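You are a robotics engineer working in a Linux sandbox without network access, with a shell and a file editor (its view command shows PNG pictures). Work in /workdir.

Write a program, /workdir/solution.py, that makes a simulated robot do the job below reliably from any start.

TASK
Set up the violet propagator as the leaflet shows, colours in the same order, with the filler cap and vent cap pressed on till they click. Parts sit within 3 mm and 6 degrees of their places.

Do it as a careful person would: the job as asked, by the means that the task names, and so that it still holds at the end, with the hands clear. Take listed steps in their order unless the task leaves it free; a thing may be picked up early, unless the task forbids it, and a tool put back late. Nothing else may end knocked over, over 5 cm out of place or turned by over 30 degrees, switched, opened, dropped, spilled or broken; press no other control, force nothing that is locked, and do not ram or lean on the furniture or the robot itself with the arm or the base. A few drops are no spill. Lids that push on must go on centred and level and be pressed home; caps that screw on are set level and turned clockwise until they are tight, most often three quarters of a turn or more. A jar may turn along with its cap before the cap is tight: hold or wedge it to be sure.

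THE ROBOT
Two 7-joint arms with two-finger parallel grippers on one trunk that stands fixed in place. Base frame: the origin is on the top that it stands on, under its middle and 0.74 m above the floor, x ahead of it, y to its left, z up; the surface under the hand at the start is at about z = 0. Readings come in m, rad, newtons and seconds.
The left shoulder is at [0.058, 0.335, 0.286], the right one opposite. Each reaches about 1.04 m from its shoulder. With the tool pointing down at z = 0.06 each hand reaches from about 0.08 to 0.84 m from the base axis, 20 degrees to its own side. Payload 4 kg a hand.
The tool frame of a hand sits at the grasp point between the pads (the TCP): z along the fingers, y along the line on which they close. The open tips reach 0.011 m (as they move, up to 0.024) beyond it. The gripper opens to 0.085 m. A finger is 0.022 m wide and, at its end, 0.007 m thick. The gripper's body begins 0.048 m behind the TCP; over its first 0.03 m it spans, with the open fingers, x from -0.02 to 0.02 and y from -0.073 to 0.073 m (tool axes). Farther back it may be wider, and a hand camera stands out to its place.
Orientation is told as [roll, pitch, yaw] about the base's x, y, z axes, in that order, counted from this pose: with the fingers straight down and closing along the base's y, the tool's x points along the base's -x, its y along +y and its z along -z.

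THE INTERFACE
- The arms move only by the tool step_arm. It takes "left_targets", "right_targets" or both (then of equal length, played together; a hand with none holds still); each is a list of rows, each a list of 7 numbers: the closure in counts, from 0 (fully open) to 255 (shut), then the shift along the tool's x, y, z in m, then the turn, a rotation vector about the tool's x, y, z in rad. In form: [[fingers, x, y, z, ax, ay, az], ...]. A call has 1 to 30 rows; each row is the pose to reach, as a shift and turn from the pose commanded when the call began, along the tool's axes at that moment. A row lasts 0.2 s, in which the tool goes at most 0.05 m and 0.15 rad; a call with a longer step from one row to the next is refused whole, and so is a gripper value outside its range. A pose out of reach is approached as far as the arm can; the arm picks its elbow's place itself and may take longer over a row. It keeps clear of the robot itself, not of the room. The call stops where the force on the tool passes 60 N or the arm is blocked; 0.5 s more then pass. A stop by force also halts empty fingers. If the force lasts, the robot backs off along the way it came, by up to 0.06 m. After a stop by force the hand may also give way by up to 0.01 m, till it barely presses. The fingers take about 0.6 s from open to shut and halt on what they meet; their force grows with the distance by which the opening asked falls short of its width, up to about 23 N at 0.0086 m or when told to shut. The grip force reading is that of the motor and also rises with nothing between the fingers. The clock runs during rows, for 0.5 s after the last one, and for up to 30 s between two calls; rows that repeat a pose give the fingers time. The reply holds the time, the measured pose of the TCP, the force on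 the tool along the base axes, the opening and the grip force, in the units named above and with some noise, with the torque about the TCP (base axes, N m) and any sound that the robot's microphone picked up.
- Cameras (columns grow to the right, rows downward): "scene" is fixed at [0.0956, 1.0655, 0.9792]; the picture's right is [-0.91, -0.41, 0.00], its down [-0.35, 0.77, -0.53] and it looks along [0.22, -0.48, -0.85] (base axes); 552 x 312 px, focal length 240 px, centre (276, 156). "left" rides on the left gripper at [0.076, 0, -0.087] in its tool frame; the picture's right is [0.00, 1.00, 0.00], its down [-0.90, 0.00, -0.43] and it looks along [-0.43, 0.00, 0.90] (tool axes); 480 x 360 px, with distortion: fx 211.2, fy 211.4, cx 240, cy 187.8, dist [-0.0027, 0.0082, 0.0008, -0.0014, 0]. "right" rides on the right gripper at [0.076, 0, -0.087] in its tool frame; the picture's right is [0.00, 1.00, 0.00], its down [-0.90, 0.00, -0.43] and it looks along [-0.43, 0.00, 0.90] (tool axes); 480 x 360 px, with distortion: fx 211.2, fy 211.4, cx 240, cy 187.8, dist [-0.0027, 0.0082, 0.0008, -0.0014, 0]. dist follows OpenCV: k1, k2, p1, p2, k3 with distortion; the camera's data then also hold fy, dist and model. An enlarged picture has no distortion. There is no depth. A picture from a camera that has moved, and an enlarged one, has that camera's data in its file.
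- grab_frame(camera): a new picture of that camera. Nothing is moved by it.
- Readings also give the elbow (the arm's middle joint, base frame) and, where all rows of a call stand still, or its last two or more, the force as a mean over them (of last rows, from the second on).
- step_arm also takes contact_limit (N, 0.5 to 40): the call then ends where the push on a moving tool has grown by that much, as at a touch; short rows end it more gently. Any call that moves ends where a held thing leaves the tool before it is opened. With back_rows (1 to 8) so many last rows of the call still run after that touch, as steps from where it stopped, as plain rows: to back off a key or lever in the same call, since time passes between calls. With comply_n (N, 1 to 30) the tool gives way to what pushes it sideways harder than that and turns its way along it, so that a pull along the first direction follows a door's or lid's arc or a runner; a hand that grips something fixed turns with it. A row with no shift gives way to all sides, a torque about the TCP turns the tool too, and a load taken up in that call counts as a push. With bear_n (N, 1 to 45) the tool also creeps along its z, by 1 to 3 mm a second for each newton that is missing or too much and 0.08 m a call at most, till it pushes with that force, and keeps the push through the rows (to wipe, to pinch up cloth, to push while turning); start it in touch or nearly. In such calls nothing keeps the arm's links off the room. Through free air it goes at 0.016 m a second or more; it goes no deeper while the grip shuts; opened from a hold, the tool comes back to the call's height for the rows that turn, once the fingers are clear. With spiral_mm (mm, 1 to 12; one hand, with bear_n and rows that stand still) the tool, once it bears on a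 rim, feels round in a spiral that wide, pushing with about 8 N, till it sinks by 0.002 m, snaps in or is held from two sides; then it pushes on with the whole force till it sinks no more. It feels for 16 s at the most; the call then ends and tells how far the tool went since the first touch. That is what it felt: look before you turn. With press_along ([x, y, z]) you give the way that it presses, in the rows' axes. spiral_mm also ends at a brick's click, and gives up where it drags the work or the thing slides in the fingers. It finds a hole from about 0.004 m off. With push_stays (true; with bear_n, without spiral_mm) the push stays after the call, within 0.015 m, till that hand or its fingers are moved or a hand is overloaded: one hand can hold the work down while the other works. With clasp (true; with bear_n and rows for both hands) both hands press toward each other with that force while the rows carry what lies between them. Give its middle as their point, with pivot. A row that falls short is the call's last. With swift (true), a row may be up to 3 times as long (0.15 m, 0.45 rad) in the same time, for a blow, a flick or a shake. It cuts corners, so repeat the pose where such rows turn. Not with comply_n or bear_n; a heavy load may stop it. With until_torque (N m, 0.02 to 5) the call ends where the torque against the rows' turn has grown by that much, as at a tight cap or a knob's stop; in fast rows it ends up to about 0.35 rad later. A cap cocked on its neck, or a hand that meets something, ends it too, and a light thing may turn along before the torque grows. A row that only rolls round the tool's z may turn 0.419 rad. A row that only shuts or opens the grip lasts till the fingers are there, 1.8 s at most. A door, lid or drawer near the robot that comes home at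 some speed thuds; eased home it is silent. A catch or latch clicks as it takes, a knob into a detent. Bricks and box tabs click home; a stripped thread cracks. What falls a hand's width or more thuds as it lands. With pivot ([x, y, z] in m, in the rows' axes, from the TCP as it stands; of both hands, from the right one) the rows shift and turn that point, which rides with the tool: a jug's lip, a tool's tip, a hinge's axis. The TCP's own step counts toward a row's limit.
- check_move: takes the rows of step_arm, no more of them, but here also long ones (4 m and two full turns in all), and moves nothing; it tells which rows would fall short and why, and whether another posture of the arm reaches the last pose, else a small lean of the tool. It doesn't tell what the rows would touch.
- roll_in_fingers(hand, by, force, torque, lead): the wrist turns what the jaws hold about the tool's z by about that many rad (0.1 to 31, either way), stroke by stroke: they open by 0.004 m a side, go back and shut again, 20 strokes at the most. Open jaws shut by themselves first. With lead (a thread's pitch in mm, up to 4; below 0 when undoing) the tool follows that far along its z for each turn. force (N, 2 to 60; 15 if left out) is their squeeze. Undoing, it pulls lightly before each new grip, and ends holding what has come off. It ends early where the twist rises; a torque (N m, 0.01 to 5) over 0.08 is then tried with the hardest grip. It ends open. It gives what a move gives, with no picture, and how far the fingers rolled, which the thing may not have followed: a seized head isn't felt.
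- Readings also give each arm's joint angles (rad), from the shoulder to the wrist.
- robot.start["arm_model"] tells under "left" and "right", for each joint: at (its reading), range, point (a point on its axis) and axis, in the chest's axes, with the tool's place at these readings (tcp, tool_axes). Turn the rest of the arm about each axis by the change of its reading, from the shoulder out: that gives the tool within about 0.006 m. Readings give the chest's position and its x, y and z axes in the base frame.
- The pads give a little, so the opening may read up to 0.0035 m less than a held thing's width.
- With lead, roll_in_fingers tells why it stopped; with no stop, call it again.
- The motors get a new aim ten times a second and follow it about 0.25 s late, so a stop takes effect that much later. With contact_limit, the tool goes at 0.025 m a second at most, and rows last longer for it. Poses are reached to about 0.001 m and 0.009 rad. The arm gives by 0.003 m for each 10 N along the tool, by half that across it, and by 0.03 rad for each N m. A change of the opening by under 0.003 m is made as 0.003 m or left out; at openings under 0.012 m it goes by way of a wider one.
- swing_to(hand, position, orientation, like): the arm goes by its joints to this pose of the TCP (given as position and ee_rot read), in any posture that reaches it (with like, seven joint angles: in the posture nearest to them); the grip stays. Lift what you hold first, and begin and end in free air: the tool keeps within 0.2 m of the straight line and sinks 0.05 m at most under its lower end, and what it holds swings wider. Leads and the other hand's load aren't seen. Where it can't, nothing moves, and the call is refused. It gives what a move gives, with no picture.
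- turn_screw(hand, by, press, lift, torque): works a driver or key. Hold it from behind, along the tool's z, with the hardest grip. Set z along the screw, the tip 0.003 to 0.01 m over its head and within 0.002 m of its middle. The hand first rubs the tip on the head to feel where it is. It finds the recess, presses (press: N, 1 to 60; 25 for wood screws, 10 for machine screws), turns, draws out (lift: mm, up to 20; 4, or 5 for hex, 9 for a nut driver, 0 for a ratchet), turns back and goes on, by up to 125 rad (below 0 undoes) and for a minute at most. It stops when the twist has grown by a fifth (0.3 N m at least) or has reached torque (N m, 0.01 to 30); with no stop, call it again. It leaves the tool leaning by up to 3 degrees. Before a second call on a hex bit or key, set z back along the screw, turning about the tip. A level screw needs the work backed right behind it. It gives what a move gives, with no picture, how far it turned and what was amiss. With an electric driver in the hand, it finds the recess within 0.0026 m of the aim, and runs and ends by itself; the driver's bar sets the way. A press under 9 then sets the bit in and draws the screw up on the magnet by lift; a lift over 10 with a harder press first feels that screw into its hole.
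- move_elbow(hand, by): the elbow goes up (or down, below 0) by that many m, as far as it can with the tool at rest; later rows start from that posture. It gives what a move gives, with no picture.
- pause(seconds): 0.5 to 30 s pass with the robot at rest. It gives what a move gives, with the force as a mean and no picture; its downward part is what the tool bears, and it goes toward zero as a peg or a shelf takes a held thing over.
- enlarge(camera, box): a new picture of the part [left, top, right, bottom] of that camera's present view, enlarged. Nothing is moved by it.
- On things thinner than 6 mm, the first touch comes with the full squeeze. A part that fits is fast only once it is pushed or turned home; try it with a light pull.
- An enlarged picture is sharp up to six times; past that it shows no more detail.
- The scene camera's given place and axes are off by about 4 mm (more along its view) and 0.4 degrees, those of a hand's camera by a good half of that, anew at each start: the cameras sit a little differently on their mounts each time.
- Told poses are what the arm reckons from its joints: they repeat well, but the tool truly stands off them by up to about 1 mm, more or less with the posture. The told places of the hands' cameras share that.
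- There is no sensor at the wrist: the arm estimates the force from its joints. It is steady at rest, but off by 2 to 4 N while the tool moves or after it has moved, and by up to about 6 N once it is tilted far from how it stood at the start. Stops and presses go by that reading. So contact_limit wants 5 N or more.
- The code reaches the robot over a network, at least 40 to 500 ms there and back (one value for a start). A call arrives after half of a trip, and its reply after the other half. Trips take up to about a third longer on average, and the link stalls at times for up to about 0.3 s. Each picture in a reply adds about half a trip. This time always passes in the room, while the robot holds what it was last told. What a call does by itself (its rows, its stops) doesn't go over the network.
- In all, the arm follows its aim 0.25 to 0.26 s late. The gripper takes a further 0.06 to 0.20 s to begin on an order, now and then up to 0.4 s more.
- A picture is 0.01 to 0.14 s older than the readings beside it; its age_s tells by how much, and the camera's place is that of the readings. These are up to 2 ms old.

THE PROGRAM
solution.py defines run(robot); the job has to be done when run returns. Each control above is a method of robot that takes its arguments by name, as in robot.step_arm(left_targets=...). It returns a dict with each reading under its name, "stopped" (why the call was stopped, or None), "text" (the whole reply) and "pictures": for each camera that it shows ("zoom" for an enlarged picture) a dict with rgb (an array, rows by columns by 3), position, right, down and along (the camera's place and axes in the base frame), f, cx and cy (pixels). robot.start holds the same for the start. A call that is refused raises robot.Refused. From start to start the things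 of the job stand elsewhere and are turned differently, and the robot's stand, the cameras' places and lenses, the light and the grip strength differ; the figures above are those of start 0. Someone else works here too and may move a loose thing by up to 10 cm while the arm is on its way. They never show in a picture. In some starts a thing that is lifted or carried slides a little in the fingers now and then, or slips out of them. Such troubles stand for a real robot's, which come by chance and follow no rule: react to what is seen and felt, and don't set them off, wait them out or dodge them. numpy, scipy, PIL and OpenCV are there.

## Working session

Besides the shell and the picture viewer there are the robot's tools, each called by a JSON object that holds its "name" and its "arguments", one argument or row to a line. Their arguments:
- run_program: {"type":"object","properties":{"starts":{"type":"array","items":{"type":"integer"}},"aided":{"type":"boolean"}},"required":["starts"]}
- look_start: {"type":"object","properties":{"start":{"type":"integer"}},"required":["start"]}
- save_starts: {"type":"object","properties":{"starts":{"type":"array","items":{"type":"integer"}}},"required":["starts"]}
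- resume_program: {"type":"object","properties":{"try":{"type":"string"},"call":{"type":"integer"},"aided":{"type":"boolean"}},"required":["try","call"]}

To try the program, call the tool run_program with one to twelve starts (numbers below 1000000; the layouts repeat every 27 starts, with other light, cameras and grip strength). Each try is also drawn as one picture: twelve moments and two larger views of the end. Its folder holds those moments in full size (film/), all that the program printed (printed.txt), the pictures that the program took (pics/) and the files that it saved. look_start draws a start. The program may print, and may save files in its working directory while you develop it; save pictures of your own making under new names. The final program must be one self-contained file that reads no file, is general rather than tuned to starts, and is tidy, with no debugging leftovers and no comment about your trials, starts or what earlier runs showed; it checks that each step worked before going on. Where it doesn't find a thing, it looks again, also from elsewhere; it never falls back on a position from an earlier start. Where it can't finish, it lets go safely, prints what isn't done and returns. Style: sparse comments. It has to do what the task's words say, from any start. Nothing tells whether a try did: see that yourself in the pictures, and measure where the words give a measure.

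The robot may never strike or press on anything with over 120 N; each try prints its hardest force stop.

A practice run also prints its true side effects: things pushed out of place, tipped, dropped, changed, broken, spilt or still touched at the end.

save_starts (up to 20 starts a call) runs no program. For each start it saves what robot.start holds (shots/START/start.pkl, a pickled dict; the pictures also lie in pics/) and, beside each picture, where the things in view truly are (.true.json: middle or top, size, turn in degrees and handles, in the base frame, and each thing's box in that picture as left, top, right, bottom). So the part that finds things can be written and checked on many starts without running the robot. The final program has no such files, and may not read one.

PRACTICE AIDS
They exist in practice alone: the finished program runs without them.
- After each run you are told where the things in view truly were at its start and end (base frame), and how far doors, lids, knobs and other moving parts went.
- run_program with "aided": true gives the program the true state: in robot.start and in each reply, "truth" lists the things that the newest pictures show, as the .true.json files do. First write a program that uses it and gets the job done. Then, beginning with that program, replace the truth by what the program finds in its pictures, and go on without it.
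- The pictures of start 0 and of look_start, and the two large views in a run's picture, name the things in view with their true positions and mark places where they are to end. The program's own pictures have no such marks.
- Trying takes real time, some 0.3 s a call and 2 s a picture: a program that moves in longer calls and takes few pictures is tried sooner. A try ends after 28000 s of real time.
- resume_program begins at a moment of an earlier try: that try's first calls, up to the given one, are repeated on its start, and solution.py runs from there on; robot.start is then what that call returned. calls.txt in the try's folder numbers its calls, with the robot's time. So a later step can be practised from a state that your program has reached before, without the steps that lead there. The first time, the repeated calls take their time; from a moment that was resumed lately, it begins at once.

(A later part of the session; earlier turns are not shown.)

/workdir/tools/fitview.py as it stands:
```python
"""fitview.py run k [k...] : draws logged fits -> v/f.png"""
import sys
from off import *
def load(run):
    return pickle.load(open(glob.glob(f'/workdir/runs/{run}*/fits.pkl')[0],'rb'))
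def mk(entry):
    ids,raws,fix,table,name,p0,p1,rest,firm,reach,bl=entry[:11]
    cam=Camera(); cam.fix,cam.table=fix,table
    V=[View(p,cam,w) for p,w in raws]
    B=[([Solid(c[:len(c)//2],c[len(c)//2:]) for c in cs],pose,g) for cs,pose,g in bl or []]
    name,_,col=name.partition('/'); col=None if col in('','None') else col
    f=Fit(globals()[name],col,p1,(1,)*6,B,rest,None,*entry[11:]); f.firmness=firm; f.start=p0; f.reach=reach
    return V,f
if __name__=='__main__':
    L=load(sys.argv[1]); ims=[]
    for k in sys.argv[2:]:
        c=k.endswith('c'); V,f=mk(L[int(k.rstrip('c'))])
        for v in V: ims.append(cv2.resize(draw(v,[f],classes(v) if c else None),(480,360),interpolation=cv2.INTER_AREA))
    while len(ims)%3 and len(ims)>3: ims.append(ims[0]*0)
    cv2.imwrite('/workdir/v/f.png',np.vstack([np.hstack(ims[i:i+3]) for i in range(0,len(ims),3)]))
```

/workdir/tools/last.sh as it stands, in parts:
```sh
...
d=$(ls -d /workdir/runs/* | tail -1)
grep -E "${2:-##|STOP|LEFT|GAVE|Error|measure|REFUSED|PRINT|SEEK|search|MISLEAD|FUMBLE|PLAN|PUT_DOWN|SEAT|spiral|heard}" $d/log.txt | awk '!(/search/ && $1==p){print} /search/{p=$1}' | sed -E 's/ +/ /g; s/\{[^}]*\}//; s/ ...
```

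{"name": "run_program", "arguments": {
  "starts": [162,163,164]
}}

```text
start 162: the program ran to its end; ended at 808 s after 321 calls; force stops 0; side effects: none; picture: runs/033_start162/film.png
truly, at the start (base frame, m): water trough middle [0.247, 0.51, 0.024], turned -179.0 degrees; pot holder middle [0.458, 0.791, 0.034], turned -1.0 degrees; pink pot middle [0.317, 0.257, 0.037], turned 30.0 degrees; pink plant label middle [0.42, 0.192, 0.03], turned -99.0 degrees; blue pot middle [0.631, 0.157, 0.037], turned -62.0 degrees; blue plant label middle [0.433, 0.271, 0.03], turned -99.0 degrees; yellow pot middle [0.312, 0.351, 0.037], turned -43.0 degrees; yellow plant label middle [0.414, 0.152, 0.03], turned -99.0 degrees; purple pot middle [0.198, 0.349, 0.037], turned -34.0 degrees; purple plant label middle [0.425, 0.231, 0.03], turned -99.0 degrees; clear dome middle [0.253, 0.963, 0.048], turned -8.0 degrees; filler cap middle [0.248, 0.742, 0.008], turned -116.0 degrees; vent cap middle [0.415, 0.691, 0.007], turned -111.0 degrees; propagator leaflet middle [0.596, 0.506, 0.133], turned -94.0 degrees; hanger hook middle [0.395, 0.015, 0.071], turned -90.0 degrees; hook block middle [0.395, 0.015, 0.01], turned -90.0 degrees
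truly, at the end (base frame, m): water trough middle [0.247, 0.51, 0.024], turned -179.0 degrees; pot holder middle [0.248, 0.511, 0.038], turned -179.0 degrees; pink pot middle [0.366, 0.499, 0.048], turned 130.0 degrees; pink plant label middle [0.365, 0.549, 0.066], turned 1.0 degrees; blue pot middle [0.296, 0.499, 0.048], turned 23.0 degrees; blue plant label middle [0.457, 0.335, 0.001], turned -160.0 degrees; yellow pot middle [0.201, 0.496, 0.048], turned 4.0 degrees; purple pot middle [0.131, 0.495, 0.048], turned 86.0 degrees; purple plant label middle [0.425, 0.231, 0.03], turned -99.0 degrees; clear dome middle [0.253, 0.963, 0.048], turned -8.0 degrees; filler cap middle [0.248, 0.742, 0.008], turned -116.0 degrees; vent cap middle [0.415, 0.691, 0.007], turned -111.0 degrees; nectar dish middle [0.35, -0.37, 0.048], turned -90.0 degrees
Trying again: the holder is not where it was.
Trying again: the blue pot is not where it was.
Trying again: the blue label is not where it was.
Trying again: no hand can get at the blue label.
Trying again: no hand can get at the blue label.
Trying again: no hand can get at the blue label.
Trying again: no hand can get at the blue label.
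Trying again: no hand can get at the blue label.
Trying again: no hand can get at the blue label.
Trying again: no hand can get at the blue label.
Not in place: blue label, yellow label, purple label, filler cap, dome, vent cap.

start 163: the program ran to its end; ended at 1665 s after 638 calls; force stops 0; side effects: none; picture: runs/033_start163/film.png
truly, at the start (base frame, m): water trough middle [0.444, 0.39, 0.024], turned -89.0 degrees; pot holder middle [0.417, 0.658, 0.034], turned -179.0 degrees; pink pot middle [0.174, 0.441, 0.037], turned 70.0 degrees; pink plant label middle [0.401, 0.104, 0.03], turned -58.0 degrees; blue pot middle [0.27, 0.04, 0.037], turned 159.0 degrees; blue plant label middle [0.359, 0.172, 0.03], turned -58.0 degrees; yellow pot middle [0.237, 0.146, 0.037], turned -20.0 degrees; yellow plant label middle [0.422, 0.07, 0.03], turned -58.0 degrees; purple pot middle [0.283, 0.227, 0.037], turned 18.0 degrees; purple plant label middle [0.379, 0.137, 0.03], turned -58.0 degrees; clear dome middle [0.274, 0.796, 0.048], turned -176.0 degrees; filler cap middle [0.308, 0.518, 0.008], turned 129.0 degrees; vent cap middle [0.326, 0.358, 0.007], turned 165.0 degrees; label stand middle [0.39, 0.121, 0.011], turned -58.0 degrees; propagator leaflet middle [0.624, 0.334, 0.133], turned -90.0 degrees; hanger hook middle [0.395, -0.185, 0.071], turned -90.0 degrees
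truly, at the end (base frame, m): water trough middle [0.445, 0.388, 0.024], turned -89.0 degrees; pot holder middle [0.446, 0.388, 0.038], turned -89.0 degrees; pink pot middle [0.456, 0.506, 0.048], turned 81.0 degrees; pink plant label middle [0.407, 0.505, 0.066], turned -88.0 degrees; blue pot middle [0.459, 0.436, 0.048], turned -61.0 degrees; blue plant label middle [0.409, 0.434, 0.066], turned -89.0 degrees; yellow pot middle [0.461, 0.34, 0.048], turned 32.0 degrees; yellow plant label middle [0.41, 0.339, 0.066], turned -89.0 degrees; purple pot middle [0.463, 0.27, 0.048], turned 50.0 degrees; clear dome middle [0.445, 0.387, 0.088], turned 91.0 degrees; filler cap middle [0.412, 0.387, 0.052], turned -171.0 degrees; vent cap middle [0.363, 0.411, 0.007], turned -79.0 degrees; hanger hook middle [0.395, -0.185, 0.071], turned -90.0 degrees
Trying again: the holder is not where it was.
Trying again: the pink pot is not where it was.
Trying again: the blue pot is not where it was.
Trying again: the purple label is not where it was.
Trying again: the filler cap is not where it was.
Trying again: the dome is not where it was.
Trying again: the vent cap is not where it was.
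Trying again: the vent cap is not where it was.
Trying again: no hand can get at the vent cap.
Trying again: the vent cap is not where it was.
Trying again: no hand can get at the vent cap.
Trying again: no hand can get at the vent cap.
Trying again: the vent cap is not where it was.
Trying again: no hand can get at the vent cap.
Not in place: vent cap.

start 164: the program ran to its end; ended at 1514 s after 515 calls; force stops 0; side effects: none; picture: runs/033_start164/film.png
truly, at the start (base frame, m): water trough middle [0.436, 0.361, 0.024], turned -88.0 degrees; pot holder middle [0.349, 0.603, 0.034], turned -2.0 degrees; pink pot middle [0.32, 0.235, 0.037], turned 95.0 degrees; pink plant label middle [0.403, 0.023, 0.03], turned -73.0 degrees; blue pot middle [0.251, 0.105, 0.037], turned 22.0 degrees; blue plant label middle [0.38, 0.1, 0.03], turned -73.0 degrees; yellow pot middle [0.177, 0.367, 0.037], turned 140.0 degrees; yellow plant label middle [0.414, -0.015, 0.03], turned -73.0 degrees; purple pot middle [0.241, 0.191, 0.037], turned -176.0 degrees; purple plant label middle [0.39, 0.061, 0.03], turned -73.0 degrees; clear dome middle [0.512, 0.772, 0.048], turned 167.0 degrees; filler cap middle [0.151, 0.255, 0.008], turned 77.0 degrees; vent cap middle [0.272, 0.322, 0.007], turned -1.0 degrees; propagator leaflet middle [0.636, 0.406, 0.133], turned -91.0 degrees; label stand middle [0.397, 0.042, 0.011], turned -73.0 degrees; hanger hook middle [0.395, -0.185, 0.071], turned -90.0 degrees
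truly, at the end (base frame, m): water trough middle [0.436, 0.361, 0.024], turned -88.0 degrees; pot holder middle [0.437, 0.361, 0.038], turned -88.0 degrees; pink pot middle [0.445, 0.48, 0.048], turned 134.0 degrees; pink plant label middle [0.403, 0.023, 0.03], turned -73.0 degrees; blue pot middle [0.212, 0.08, 0.024], turned -131.0 degrees; blue plant label middle [0.38, 0.1, 0.03], turned -73.0 degrees; yellow pot middle [0.177, 0.367, 0.037], turned 140.0 degrees; yellow plant label middle [0.414, -0.015, 0.03], turned -73.0 degrees; purple pot middle [0.241, 0.191, 0.037], turned -176.0 degrees; purple plant label middle [0.39, 0.061, 0.03], turned -73.0 degrees; clear dome middle [0.512, 0.772, 0.048], turned 167.0 degrees; filler cap middle [0.151, 0.255, 0.008], turned 77.0 degrees; vent cap middle [0.272, 0.322, 0.007], turned -1.0 degrees; hanger hook middle [0.395, -0.185, 0.071], turned -90.0 degrees
Trying again: the holder is not where it was.
Trying again: the blue pot is not where it was.
Trying again: the blue pot is nowhere to be seen.
Trying again: the blue pot is nowhere to be seen.
Trying again: the blue pot is nowhere to be seen.
Trying again: the blue pot is nowhere to be seen.
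Trying again: the blue pot is nowhere to be seen.
Trying again: the blue pot is nowhere to be seen.
Trying again: the blue pot is nowhere to be seen.
Not in place: blue pot, yellow pot, purple pot, pink label, blue label, yellow label, purple label, filler cap, dome, vent cap.
```

```bash
cd /workdir; P='STOP|GAVE|Error|REFUSED|PRINT|SEEK|search|FUMBLE|PUT_DOWN|PLAN'; for s in 162 164; do echo == $s; grep -E "$P" runs/033_start$s/log.txt | awk '!(/search/ && $1==p){print} /search/{p=$1}' | sed -E 's/ +/ /g' | cut -c1-130 | sed -n '/FUMBLE/,$p' | head -42; done
```

```text
== 162
 63 197.1 FUMBLE holder at [383.,731.,183.]
 64 201.9 STOP step_arm [456.7,800.1,305.7] [407.,742.4,249.] w 14.0
 65 201.9 PRINT Trying again: the holder is not where it was.
 65 201.9 SEEK holder
 70 214.0 search#66 holder score 0.45 sup 0.79 col 0.97 at [365.2,743.8,0.1] -46.8 tilt 0 
 72 217.9 search#72 holder score 0.46 sup 0.79 col 0.98 at [365.3,743.8,0.1] -46.8 tilt 0 
 76 242.1 search#78 holder score 0.49 sup 0.82 col 0.97 at [364.9,743.6,0.2] -46.8 tilt 0 
 76 242.1 PLAN holder left hold 0 yaw -137 pitch 17 inpart 17 0.2s
 106 313.1 PLAN pink pot left hold 0 yaw 146 pitch -9 inpart 9 1.1s
 131 361.8 PLAN blue pot left hold 0 yaw -66 pitch 9 inpart 9 1.5s
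 145 387.0 FUMBLE blue pot at [649.,151.,115.]
 146 393.0 STOP step_arm [631.3,155.5,94.4] [648.4,149.7,174.2] w 57.3
 147 393.0 PRINT Trying again: the blue pot is not where it was.
 147 393.0 SEEK blue pot
 150 396.4 search#146 blue pot score 0.57 sup 0.90 col 0.89 at [519.7,91.6,17.5] 170.6 tilt 77 
 153 404.0 search#158 blue pot score 0.45 sup 0.92 col 0.91 at [520.,92.3,17.6] 170.6 tilt 77 
 155 415.3 search#170 blue pot score 0.37 sup 0.87 col 0.93 at [519.9,92.4,17.6] 170.5 tilt 77 
 155 415.3 PLAN blue pot left hold 0 yaw 171 pitch 34 inpart 43 1.0s
 179 472.2 PLAN yellow pot left hold 0 yaw -61 pitch 26 inpart 26 1.2s
 204 512.8 PLAN purple pot left hold 0 yaw -177 pitch -34 inpart 34 1.4s
 230 563.8 PLAN pink label left hold 0 yaw 82 pitch 0 inpart 0 0.4s
 256 601.4 PLAN blue label left hold 0 yaw 81 pitch 0 inpart 0 0.4s
 266 615.4 FUMBLE blue label at [418.,376.,76.]
 267 620.6 STOP step_arm [431.7,271.4,94.8] [418.8,377.1,126.6] w 8.0
 268 620.6 PRINT Trying again: the blue label is not where it was.
 268 620.6 SEEK blue label
 271 623.7 search#274 blue label score 0.47 sup 0.91 col 0.90 at [449.7,356.6,1.] 61.3 tilt 90 
 275 635.6 search#286 blue label score 0.48 sup 0.85 col 0.92 at [449.3,356.4,1.1] 5.3 tilt 90 
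 277 640.9 search#298 blue label score 0.44 sup 0.83 col 0.92 at [449.3,356.4,1.1] -70.6 tilt 90 
 277 640.9 PRINT Trying again: no hand can get at the blue label.
 277 640.9 SEEK blue label
 279 650.2 search#310 blue label score 0.44 sup 0.90 col 0.85 at [449.5,356.2,1.] -122.7 tilt 90 
 282 661.1 search#322 blue label score 0.46 sup 0.90 col 0.87 at [449.5,356.2,1.1] -144.0 tilt 90 
 284 666.6 search#334 blue label score 0.48 sup 0.86 col 0.89 at [449.5,356.4,1.] -151.7 tilt 90 
 284 666.6 PRINT Trying again: no hand can get at the blue label.
 284 666.6 SEEK blue label
 288 676.7 search#346 blue label score 0.44 sup 0.91 col 0.79 at [448.8,356.6,1.] 107.1 tilt 90 
 290 681.1 search#358 blue label score 0.45 sup 0.89 col 0.84 at [449.2,356.2,0.9] 84.3 tilt 90 
 293 693.7 search#370 blue label score 0.43 sup 0.84 col 0.86 at [449.2,356.1,1.1] 7.6 tilt 90 
 293 693.7 PRINT Trying again: no hand can get at the blue label.
 293 693.7 SEEK blue label
 295 701.7 search#382 blue label score 0.43 sup 0.86 col 0.93 at [448.9,356.4,1.] 11.3 tilt 90 
== 164
 56 188.3 FUMBLE holder at [373.,572.,92.]
 57 192.7 STOP step_arm [349.9,617.5,164.7] [377.,584.9,161.4] w 14.0
 58 192.7 PRINT Trying again: the holder is not where it was.
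 58 192.7 SEEK holder
 61 196.0 search#65 holder score 0.48 sup 0.81 col 0.99 at [362.8,579.8,6.5] -6.8 tilt 5 free
 63 204.3 search#71 holder score 0.45 sup 0.79 col 0.99 at [363.1,579.6,6.5] -6.8 tilt 5 free
 65 217.9 search#77 holder score 0.43 sup 0.78 col 0.99 at [363.3,579.8,6.9] -6.8 tilt 5 free
 65 217.9 PLAN holder left hold 0 yaw -97 pitch -5 inpart 0 0.2s
 89 278.9 PLAN pink pot left hold 0 yaw 160 pitch -9 inpart 9 1.4s
 112 322.4 PLAN blue pot left hold 0 yaw -114 pitch 8 inpart 9 1.6s
 126 349.3 FUMBLE blue pot at [319.,142.,72.]
 127 354.6 STOP step_arm [251.2,102.6,125.5] [318.6,140.3,130.6] w 57.3
 128 354.6 PRINT Trying again: the blue pot is not where it was.
 128 354.6 SEEK blue pot
 131 358.0 search#152 blue pot score 0.04 sup 0.58 col 0.91 at [210.9,106.2,31.7] -66.3 tilt 56 free
 133 365.3 search#162 blue pot score 0.02 sup 0.32 col 0.89 at [223.2,65.,-6.3] 159.6 tilt 77 free
 135 373.2 search#177 blue pot score 0.01 sup 0.21 col 0.83 at [232.9,67.7,17.5] 165.0 tilt 77 
 159 419.3 search#-1 blue pot score 0.02 sup 0.39 col 0.85 at [210.4,100.6,17.4] -87.0 tilt 77 
 161 431.5 search#189 blue pot score 0.01 sup 0.31 col 0.57 at [-68.1,-22.9,17.6] -179.1 tilt 77 
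 163 437.5 search#200 blue pot score 0.03 sup 0.41 col 0.86 at [208.7,101.9,26.6] -80.7 tilt 88 free
 167 448.9 search#213 blue pot score 0.01 sup 0.36 col 0.30 at [-69.1,-27.8,17.6] -158.4 tilt 77 
 169 455.1 search#223 blue pot score 0.08 sup 0.48 col 0.88 at [-49.5,-1.8,17.6] -168.3 tilt 77 
 174 469.8 search#237 blue pot score 0.11 sup 0.53 col 0.84 at [198.3,66.,19.] 61.6 tilt 77 
 176 475.5 search#246 blue pot score 0.01 sup 0.33 col 0.79 at [237.2,73.4,23.1] 169.2 tilt 69 free
 178 484.8 search#262 blue pot score 0.01 sup 0.34 col 0.80 at [234.4,90.2,9.2] -161.3 tilt 79 free
 183 505.3 search#270 blue pot score 0.08 sup 0.53 col 0.87 at [213.,105.4,30.3] -81.7 tilt 88 free
 185 512.3 search#285 blue pot score 0.02 sup 0.31 col 0.83 at [235.2,77.1,17.7] 174.3 tilt 77 
 187 521.8 search#297 blue pot score 0.01 sup 0.29 col 0.86 at [241.,83.6,17.8] -165.6 tilt 77 
 187 521.8 PRINT Trying again: the blue pot is nowhere to be seen.
 187 521.8 SEEK blue pot
 189 529.6 search#310 blue pot score 0.05 sup 0.41 col 0.87 at [233.3,80.1,-2.3] -166.8 tilt 49 free
 192 539.5 search#320 blue pot score 0.01 sup 0.28 col 0.82 at [236.6,80.,8.1] -169.5 tilt 100 free
 195 549.2 search#332 blue pot score 0.01 sup 0.27 col 0.77 at [243.5,89.4,17.3] -160.9 tilt 89 free
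 206 575.2 search#344 blue pot score 0.03 sup 0.42 col 0.80 at [235.2,77.5,13.8] 177.4 tilt 78 free
 210 589.8 search#355 blue pot score 0.11 sup 0.52 col 0.90 at [204.9,98.3,17.6] -78.1 tilt 77 
 212 595.6 search#366 blue pot score 0.02 sup 0.31 col 0.78 at [247.8,91.6,28.9] -161.5 tilt 102 free
 214 604.1 search#379 blue pot score 0.01 sup 0.31 col 0.84 at [221.,49.1,17.5] 103.0 tilt 77 
 216 610.7 search#391 blue pot score 0.08 sup 0.48 col 0.78 at [181.1,86.9,17.6] -17.8 tilt 77 
 218 618.1 search#404 blue pot score 0.02 sup 0.32 col 0.85 at [202.4,59.8,17.4] 73.0 tilt 71 free
 220 628.2 search#414 blue pot score 0.01 sup 0.29 col 0.82 at [231.1,66.5,21.3] 132.2 tilt 84 free
 222 637.1 search#430 blue pot score 0.06 sup 0.46 col 0.79 at [239.9,77.5,19.9] -157.5 tilt 70 free
 224 644.9 search#442 blue pot score 0.02 sup 0.35 col 0.85 at [207.1,54.2,24.4] 78.7 tilt 93 free
```

View /workdir/runs/033_start164/film.png

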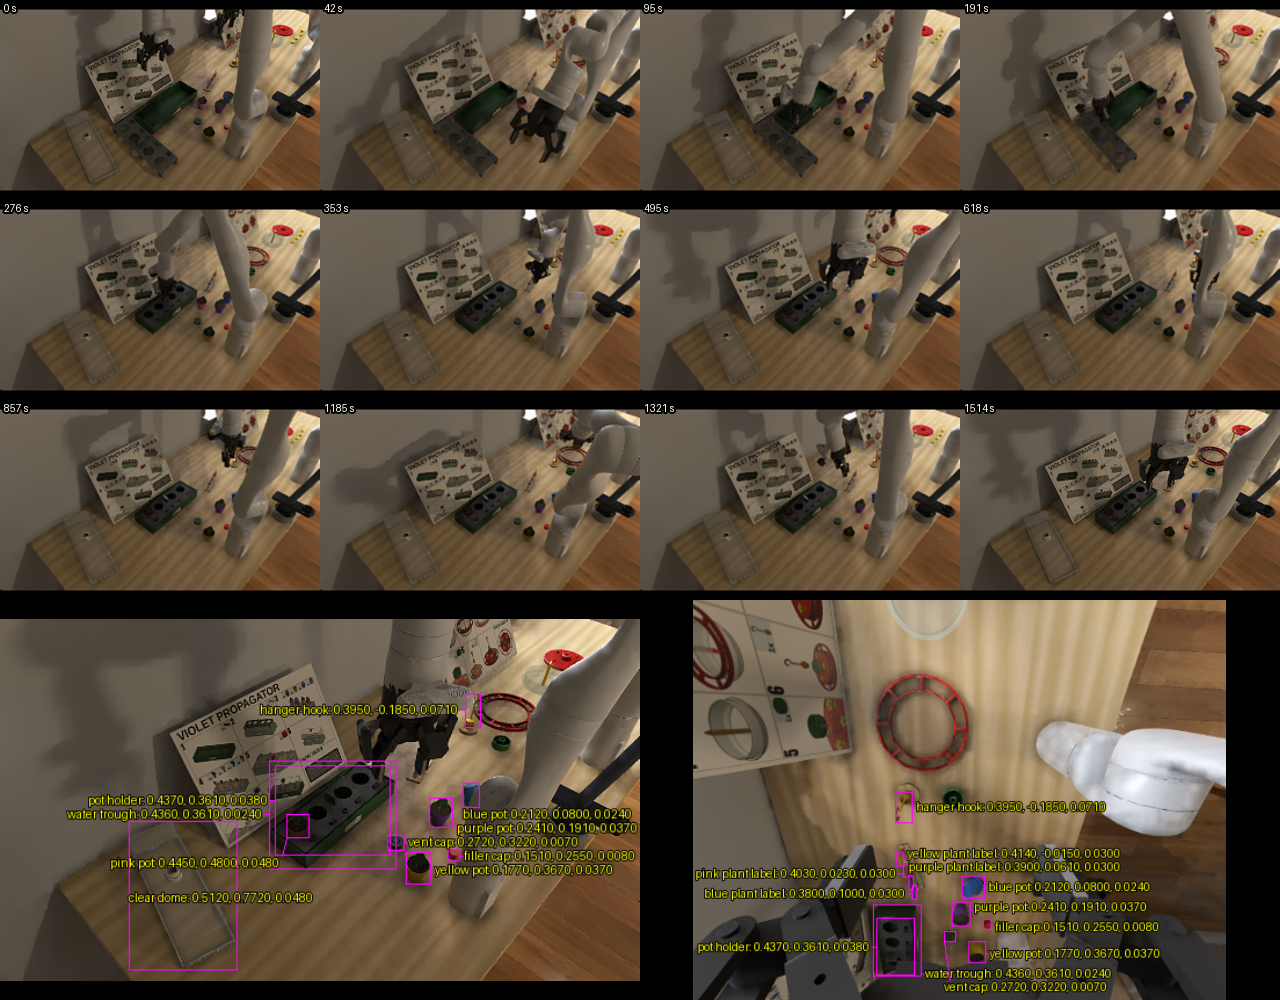

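```bash
cd /workdir/tools; python3 fitview.py ../runs/033_start164 152 162 237 355 2>&1 | tail -3; cd ..; for d in runs/0[0-2]*_start* runs/032*; do grep -HE "left the tool|STOP.*w (0|1)\.[0-9]" $d/log.txt 2>/dev/null | cut -c6-210 | sed -E 's/ +/ /g; s/log.txt//' | head -4; done | cut -c1-170 | tail -30
```

```text
017_start3/: 419 509.8 l step_arm {} moved [0.6,-0.1,2.3] z 152.0 F [1.9,1.,0.1] w 0.0 stopped in row 1 (left hand): the held thing left the tool; the commanded pose is n
017_start3/: 419 509.8 PRINT the left arm was stopped: stopped in row 1 (left hand): the held thing left the tool; the commanded pose is now the measured one
017_start3/:<run_path>.Trouble: the left arm was stopped: stopped in row 1 (left hand): the held thing left the tool; the commanded pose is now the measured one
021_start117/: 145 282.4 PRINT the left arm stopped in row 5 (left hand): the held thing left the tool; the commanded pose is now the measured one
021_start118/: 55 124.5 STOP step_arm [306.6,851.9,103.7] [306.4,851.6,134.5] w 0.0
021_start118/: 56 124.5 PRINT the left arm stopped in row 2 (left hand): the held thing left the tool; the commanded pose is now the measured one
021_start119/: 54 124.0 STOP swing_to [283.4,847.2,104.4] [283.5,847.1,104.1] w 0.0
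021_start119/: 55 124.0 PRINT the left arm stopped (left hand): the held thing left the tool; the commanded pose is now the measured one
021_start119/: 266 400.6 STOP swing_to [450.,163.8,153.6] [473.1,277.2,154.7] w 0.0
021_start119/: 267 400.6 PRINT the left arm stopped (left hand): the held thing left the tool; the commanded pose is now the measured one
023_start130/: 181 408.4 STOP step_arm [519.4,322.8,95.1] [519.3,322.8,94.4] w 0.0
023_start130/: 230 503.9 STOP step_arm [549.9,401.4,95.5] [489.7,401.2,95.1] w 0.0
025_start130/: 306 632.4 GAVE UP the left arm stopped in row 4 (left hand): the held thing left the tool; the commanded pose is now the measured one
026_start130/: 302 626.2 STOP step_arm stopped in row 4 (left hand): the held thing left the too [491.2,404.9,26.2] [490.1,404.8,33.3] w 0.0
026_start130/: 313 641.3 STOP step_arm stopped in row 4 (left hand): the held thing left the too [490.3,404.3,26.] [489.9,404.8,33.5] w 0.0
026_start130/: 324 656.5 STOP step_arm stopped in row 4 (left hand): the held thing left the too [491.,402.9,26.] [489.9,401.4,33.5] w 0.0
027_start130/: 272 585.9 STOP step_arm stopped in row 5 (left hand): the held thing left the too [493.,403.7,25.8] [490.4,403.5,33.2] w 0.0
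027_start130/: 282 601.0 STOP step_arm stopped in row 1 (left hand): the held thing left the too [492.4,406.4,26.9] [492.4,406.2,32.] w 0.0
027_start130/: 283 601.0 GAVE UP the left arm stopped in row 1 (left hand): the held thing left the tool; the commanded pose is now the measured one
029_start149/: 112 270.6 STOP step_arm stopped in row 1 (left hand): the held thing left the too [177.2,419.6,96.2] [177.1,419.7,100.3] w 0.0
029_start149/: 952 2095.9 STOP swing_to stopped (left hand): the held thing left the too [29.,182.3,333.3] [130.6,177.,360.7] w 0.0 heard: thud
029_start150/: 176 480.4 STOP swing_to stopped (left hand): the held thing left the too [33.6,-88.8,151.9] [40.8,-85.1,106.7] w 0.0 heard: thud
029_start150/: 177 480.4 PRINT Trying again: the left arm stopped (left hand): the held thing left the tool; the commanded pose is now the measured one.
029_start150/: 374 843.9 STOP swing_to stopped (left hand): the held thing left the too [253.1,168.2,68.4] [355.5,149.1,107.9] w 0.0
```

View /workdir/v/f.png

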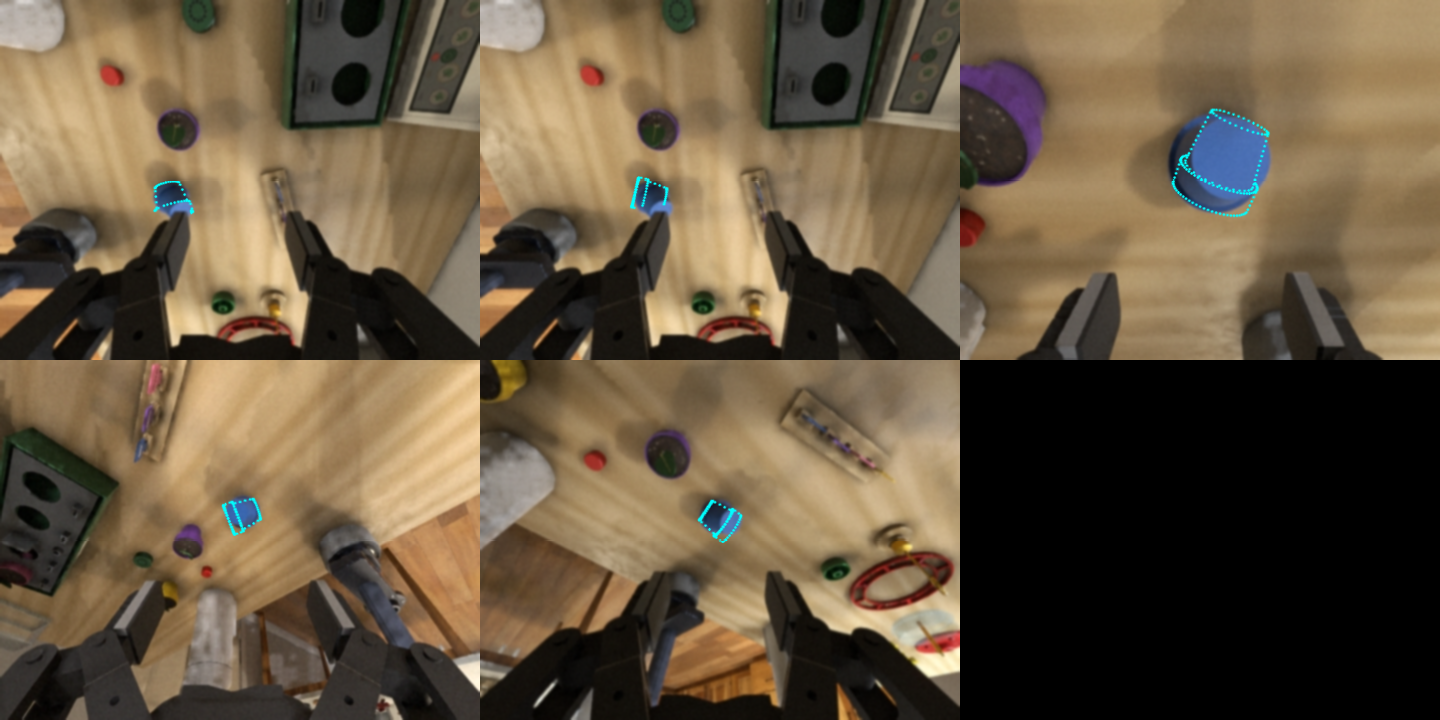

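```bash
cd /workdir; P='STOP|GAVE|Error|REFUSED|PRINT|SEEK|search|FUMBLE|PUT_DOWN|PLAN|measure|LEFT'; s=163; grep -E "$P" runs/033_start$s/log.txt | awk '!(/search/ && $1==p){print} /search/{p=$1}' | sed -E 's/ +/ /g' | cut -c1-150 | sed -n '/FUMBLE vent/,$p' | head -34;  grep -E "FUMBLE|SEEK|PUT_DOWN|PLAN|PRINT" runs/033_start$s/log.txt | sed -E 's/ +/ /g' | cut -c1-100 | head -36; ls runs/033_start163/state* | tail -9 | xargs -n1 basename | xargs
```

```text
 494 1116.4 FUMBLE vent cap at [427.,380.,180.]
 495 1121.8 STOP step_arm [409.6,377.,198.6] [427.9,381.7,206.6] w 43.5
 496 1121.8 PRINT Trying again: the vent cap is not where it was.
 496 1121.8 SEEK vent cap
 499 1124.6 search#675 vent cap score 0.39 sup 0.79 col 0.86 at [371.4,394.5,35.1] 105.3 tilt 116 free
 504 1142.9 search#694 vent cap score 0.19 sup 0.67 col 0.69 at [368.5,404.2,19.] -87.2 tilt 90 
 507 1152.5 search#713 vent cap score 0.15 sup 0.59 col 0.79 at [363.1,411.7,10.6] 104.9 tilt 174 free
 509 1158.0 search#728 vent cap score 0.18 sup 0.60 col 0.81 at [362.6,411.3,12.9] 88.8 tilt 180 
 509 1158.0 PLAN vent cap left hold 2 yaw -166 pitch 9 inpart 171 23.8s
 516 1202.7 measure#731 vent cap score 0.00 sup 0.07 col 0.00 at [356.5,402.,13.] 88.7 tilt 180 chg [9.4,6.,-0.1][-0.,0.,0.]
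 516 1202.7 PRINT Trying again: the vent cap is not where it was.
 516 1202.7 SEEK vent cap
 519 1207.6 search#746 vent cap score 0.28 sup 0.67 col 0.96 at [362.4,409.4,-2.4] 86.5 tilt 174 free
 522 1213.5 search#751 vent cap score 0.03 sup 0.56 col 0.58 at [363.8,410.5,-0.4] 101.8 tilt 0 
 524 1218.5 search#765 vent cap score 0.01 sup 0.54 col 0.47 at [363.9,410.4,-0.3] 86.9 tilt 0 
 550 1267.0 search#-1 vent cap score 0.32 sup 0.73 col 0.92 at [365.1,411.2,13.1] 16.7 tilt 180 
 553 1284.4 search#789 vent cap score 0.26 sup 0.72 col 0.89 at [370.6,410.2,19.] 38.3 tilt 90 
 555 1289.4 search#805 vent cap score 0.21 sup 0.88 col 0.49 at [382.,408.8,19.] 12.8 tilt 90 
 561 1306.7 search#816 vent cap score 0.29 sup 0.83 col 0.84 at [364.9,408.7,18.9] 95.1 tilt 33 free
 563 1310.6 search#831 vent cap score 0.15 sup 0.68 col 0.91 at [362.6,411.,0.] 81.1 tilt 0 
 565 1315.2 search#848 vent cap score 0.24 sup 0.65 col 0.93 at [364.5,411.9,5.7] 89.8 tilt 174 free
 565 1315.2 PRINT Trying again: no hand can get at the vent cap.
 565 1315.2 SEEK vent cap
 570 1354.3 search#851 vent cap score 0.37 sup 0.89 col 0.88 at [364.3,410.1,-0.] 93.4 tilt 0 
 572 1361.4 search#870 vent cap score 0.04 sup 0.69 col 0.62 at [364.4,410.6,0.5] 91.8 tilt 3 free
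 574 1366.7 search#901 vent cap score 0.02 sup 0.41 col 0.54 at [364.4,410.5,12.9] 93.4 tilt 180 
 585 1390.1 search#919 vent cap score 0.39 sup 0.77 col 0.92 at [364.3,410.9,13.2] 85.5 tilt 180 
 588 1401.2 search#930 vent cap score 0.47 sup 0.84 col 0.85 at [365.3,417.8,24.1] 88.0 tilt 82 free
 591 1408.6 search#950 vent cap score 0.11 sup 0.63 col 0.53 at [368.4,504.,125.2] -43.6 tilt 78 free
 593 1415.4 search#971 vent cap score 0.10 sup 0.53 col 0.77 at [364.6,410.4,13.] 86.0 tilt 180 
 593 1415.4 PLAN vent cap left hold 2 yaw -169 pitch 9 inpart 171 25.3s
 597 1450.3 measure#976 vent cap score 0.00 sup 0.15 col 0.00 at [364.5,410.6,13.] 85.3 tilt 180 chg [-0.2,0.1,-0.][0.,-0.,0.6]
 597 1450.3 PRINT Trying again: the vent cap is not where it was.
 597 1450.3 SEEK vent cap
 45 170.1 PLAN holder left hold 0 yaw 91 pitch -0 inpart 0 0.2s
 57 203.3 FUMBLE holder at [430.,623.,93.]
 59 207.6 PRINT Trying again: the holder is not where it was.
 59 207.6 SEEK holder
 66 228.3 PLAN holder left hold 0 yaw 96 pitch 8 inpart 0 0.2s
 91 293.4 PLAN pink pot left hold 0 yaw -138 pitch -26 inpart 26 0.7s
 104 313.8 PRINT Trying again: the pink pot is not where it was.
 104 313.8 SEEK pink pot
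 113 335.9 PLAN pink pot left hold 0 yaw -58 pitch -42 inpart 34 0.8s
 138 391.7 PLAN blue pot left hold 0 yaw -124 pitch 0 inpart 0 1.4s
 152 412.4 FUMBLE blue pot at [346.,95.,72.]
 154 417.4 PRINT Trying again: the blue pot is not where it was.
 154 417.4 SEEK blue pot
 164 446.1 PLAN blue pot left hold 0 yaw 146 pitch -32 inpart 43 1.0s
 188 502.6 PLAN yellow pot left hold 0 yaw -108 pitch 17 inpart 17 1.3s
 214 547.9 PLAN purple pot left hold 0 yaw -74 pitch 17 inpart 17 1.3s
 238 588.5 PLAN pink label left hold 0 yaw -57 pitch 0 inpart 0 0.4s
 261 623.8 PLAN blue label left hold 0 yaw -58 pitch 0 inpart 0 0.4s
 283 661.4 PLAN yellow label left hold 0 yaw -58 pitch 0 inpart 0 0.3s
 305 698.6 PLAN purple label left hold 0 yaw -58 pitch 0 inpart 0 0.3s
 317 716.5 FUMBLE purple label at [408.,228.,78.]
 319 720.7 PRINT Trying again: the purple label is not where it was.
 319 720.7 SEEK purple label
 328 746.8 PLAN purple label left hold 1 yaw -160 pitch 26 inpart 116 2.4s
 340 781.6 PUT_DOWN left
 346 795.6 PLAN purple label right hold 1 yaw -0 pitch 51 inpart 38 0.3s
 386 880.0 PLAN filler cap left hold 0 yaw -20 pitch 0 inpart 0 0.8s
 400 908.5 FUMBLE filler cap at [371.,457.,103.]
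 402 913.4 PRINT Trying again: the filler cap is not where it was.
 402 913.4 SEEK filler cap
 409 933.6 PLAN filler cap left hold 0 yaw 134 pitch 0 inpart 0 1.3s
 431 975.5 PLAN dome left hold 0 yaw 94 pitch 0 inpart 0 0.3s
 444 1000.5 FUMBLE dome at [372.,695.,103.]
 446 1005.6 PRINT Trying again: the dome is not where it was.
 446 1005.6 SEEK dome
 454 1025.1 PLAN dome left hold 0 yaw -62 pitch -0 inpart 0 0.1s
state479.pkl state491.pkl state509.pkl state565.pkl state593.pkl state604.pkl state611.pkl state617.pkl state634.pkl
```

```bash
cd /workdir/tools; python3 fitview.py ../runs/033_start163 694 728 731 765 851 976 2>&1 | tail -3
```

```text
(no output)
```

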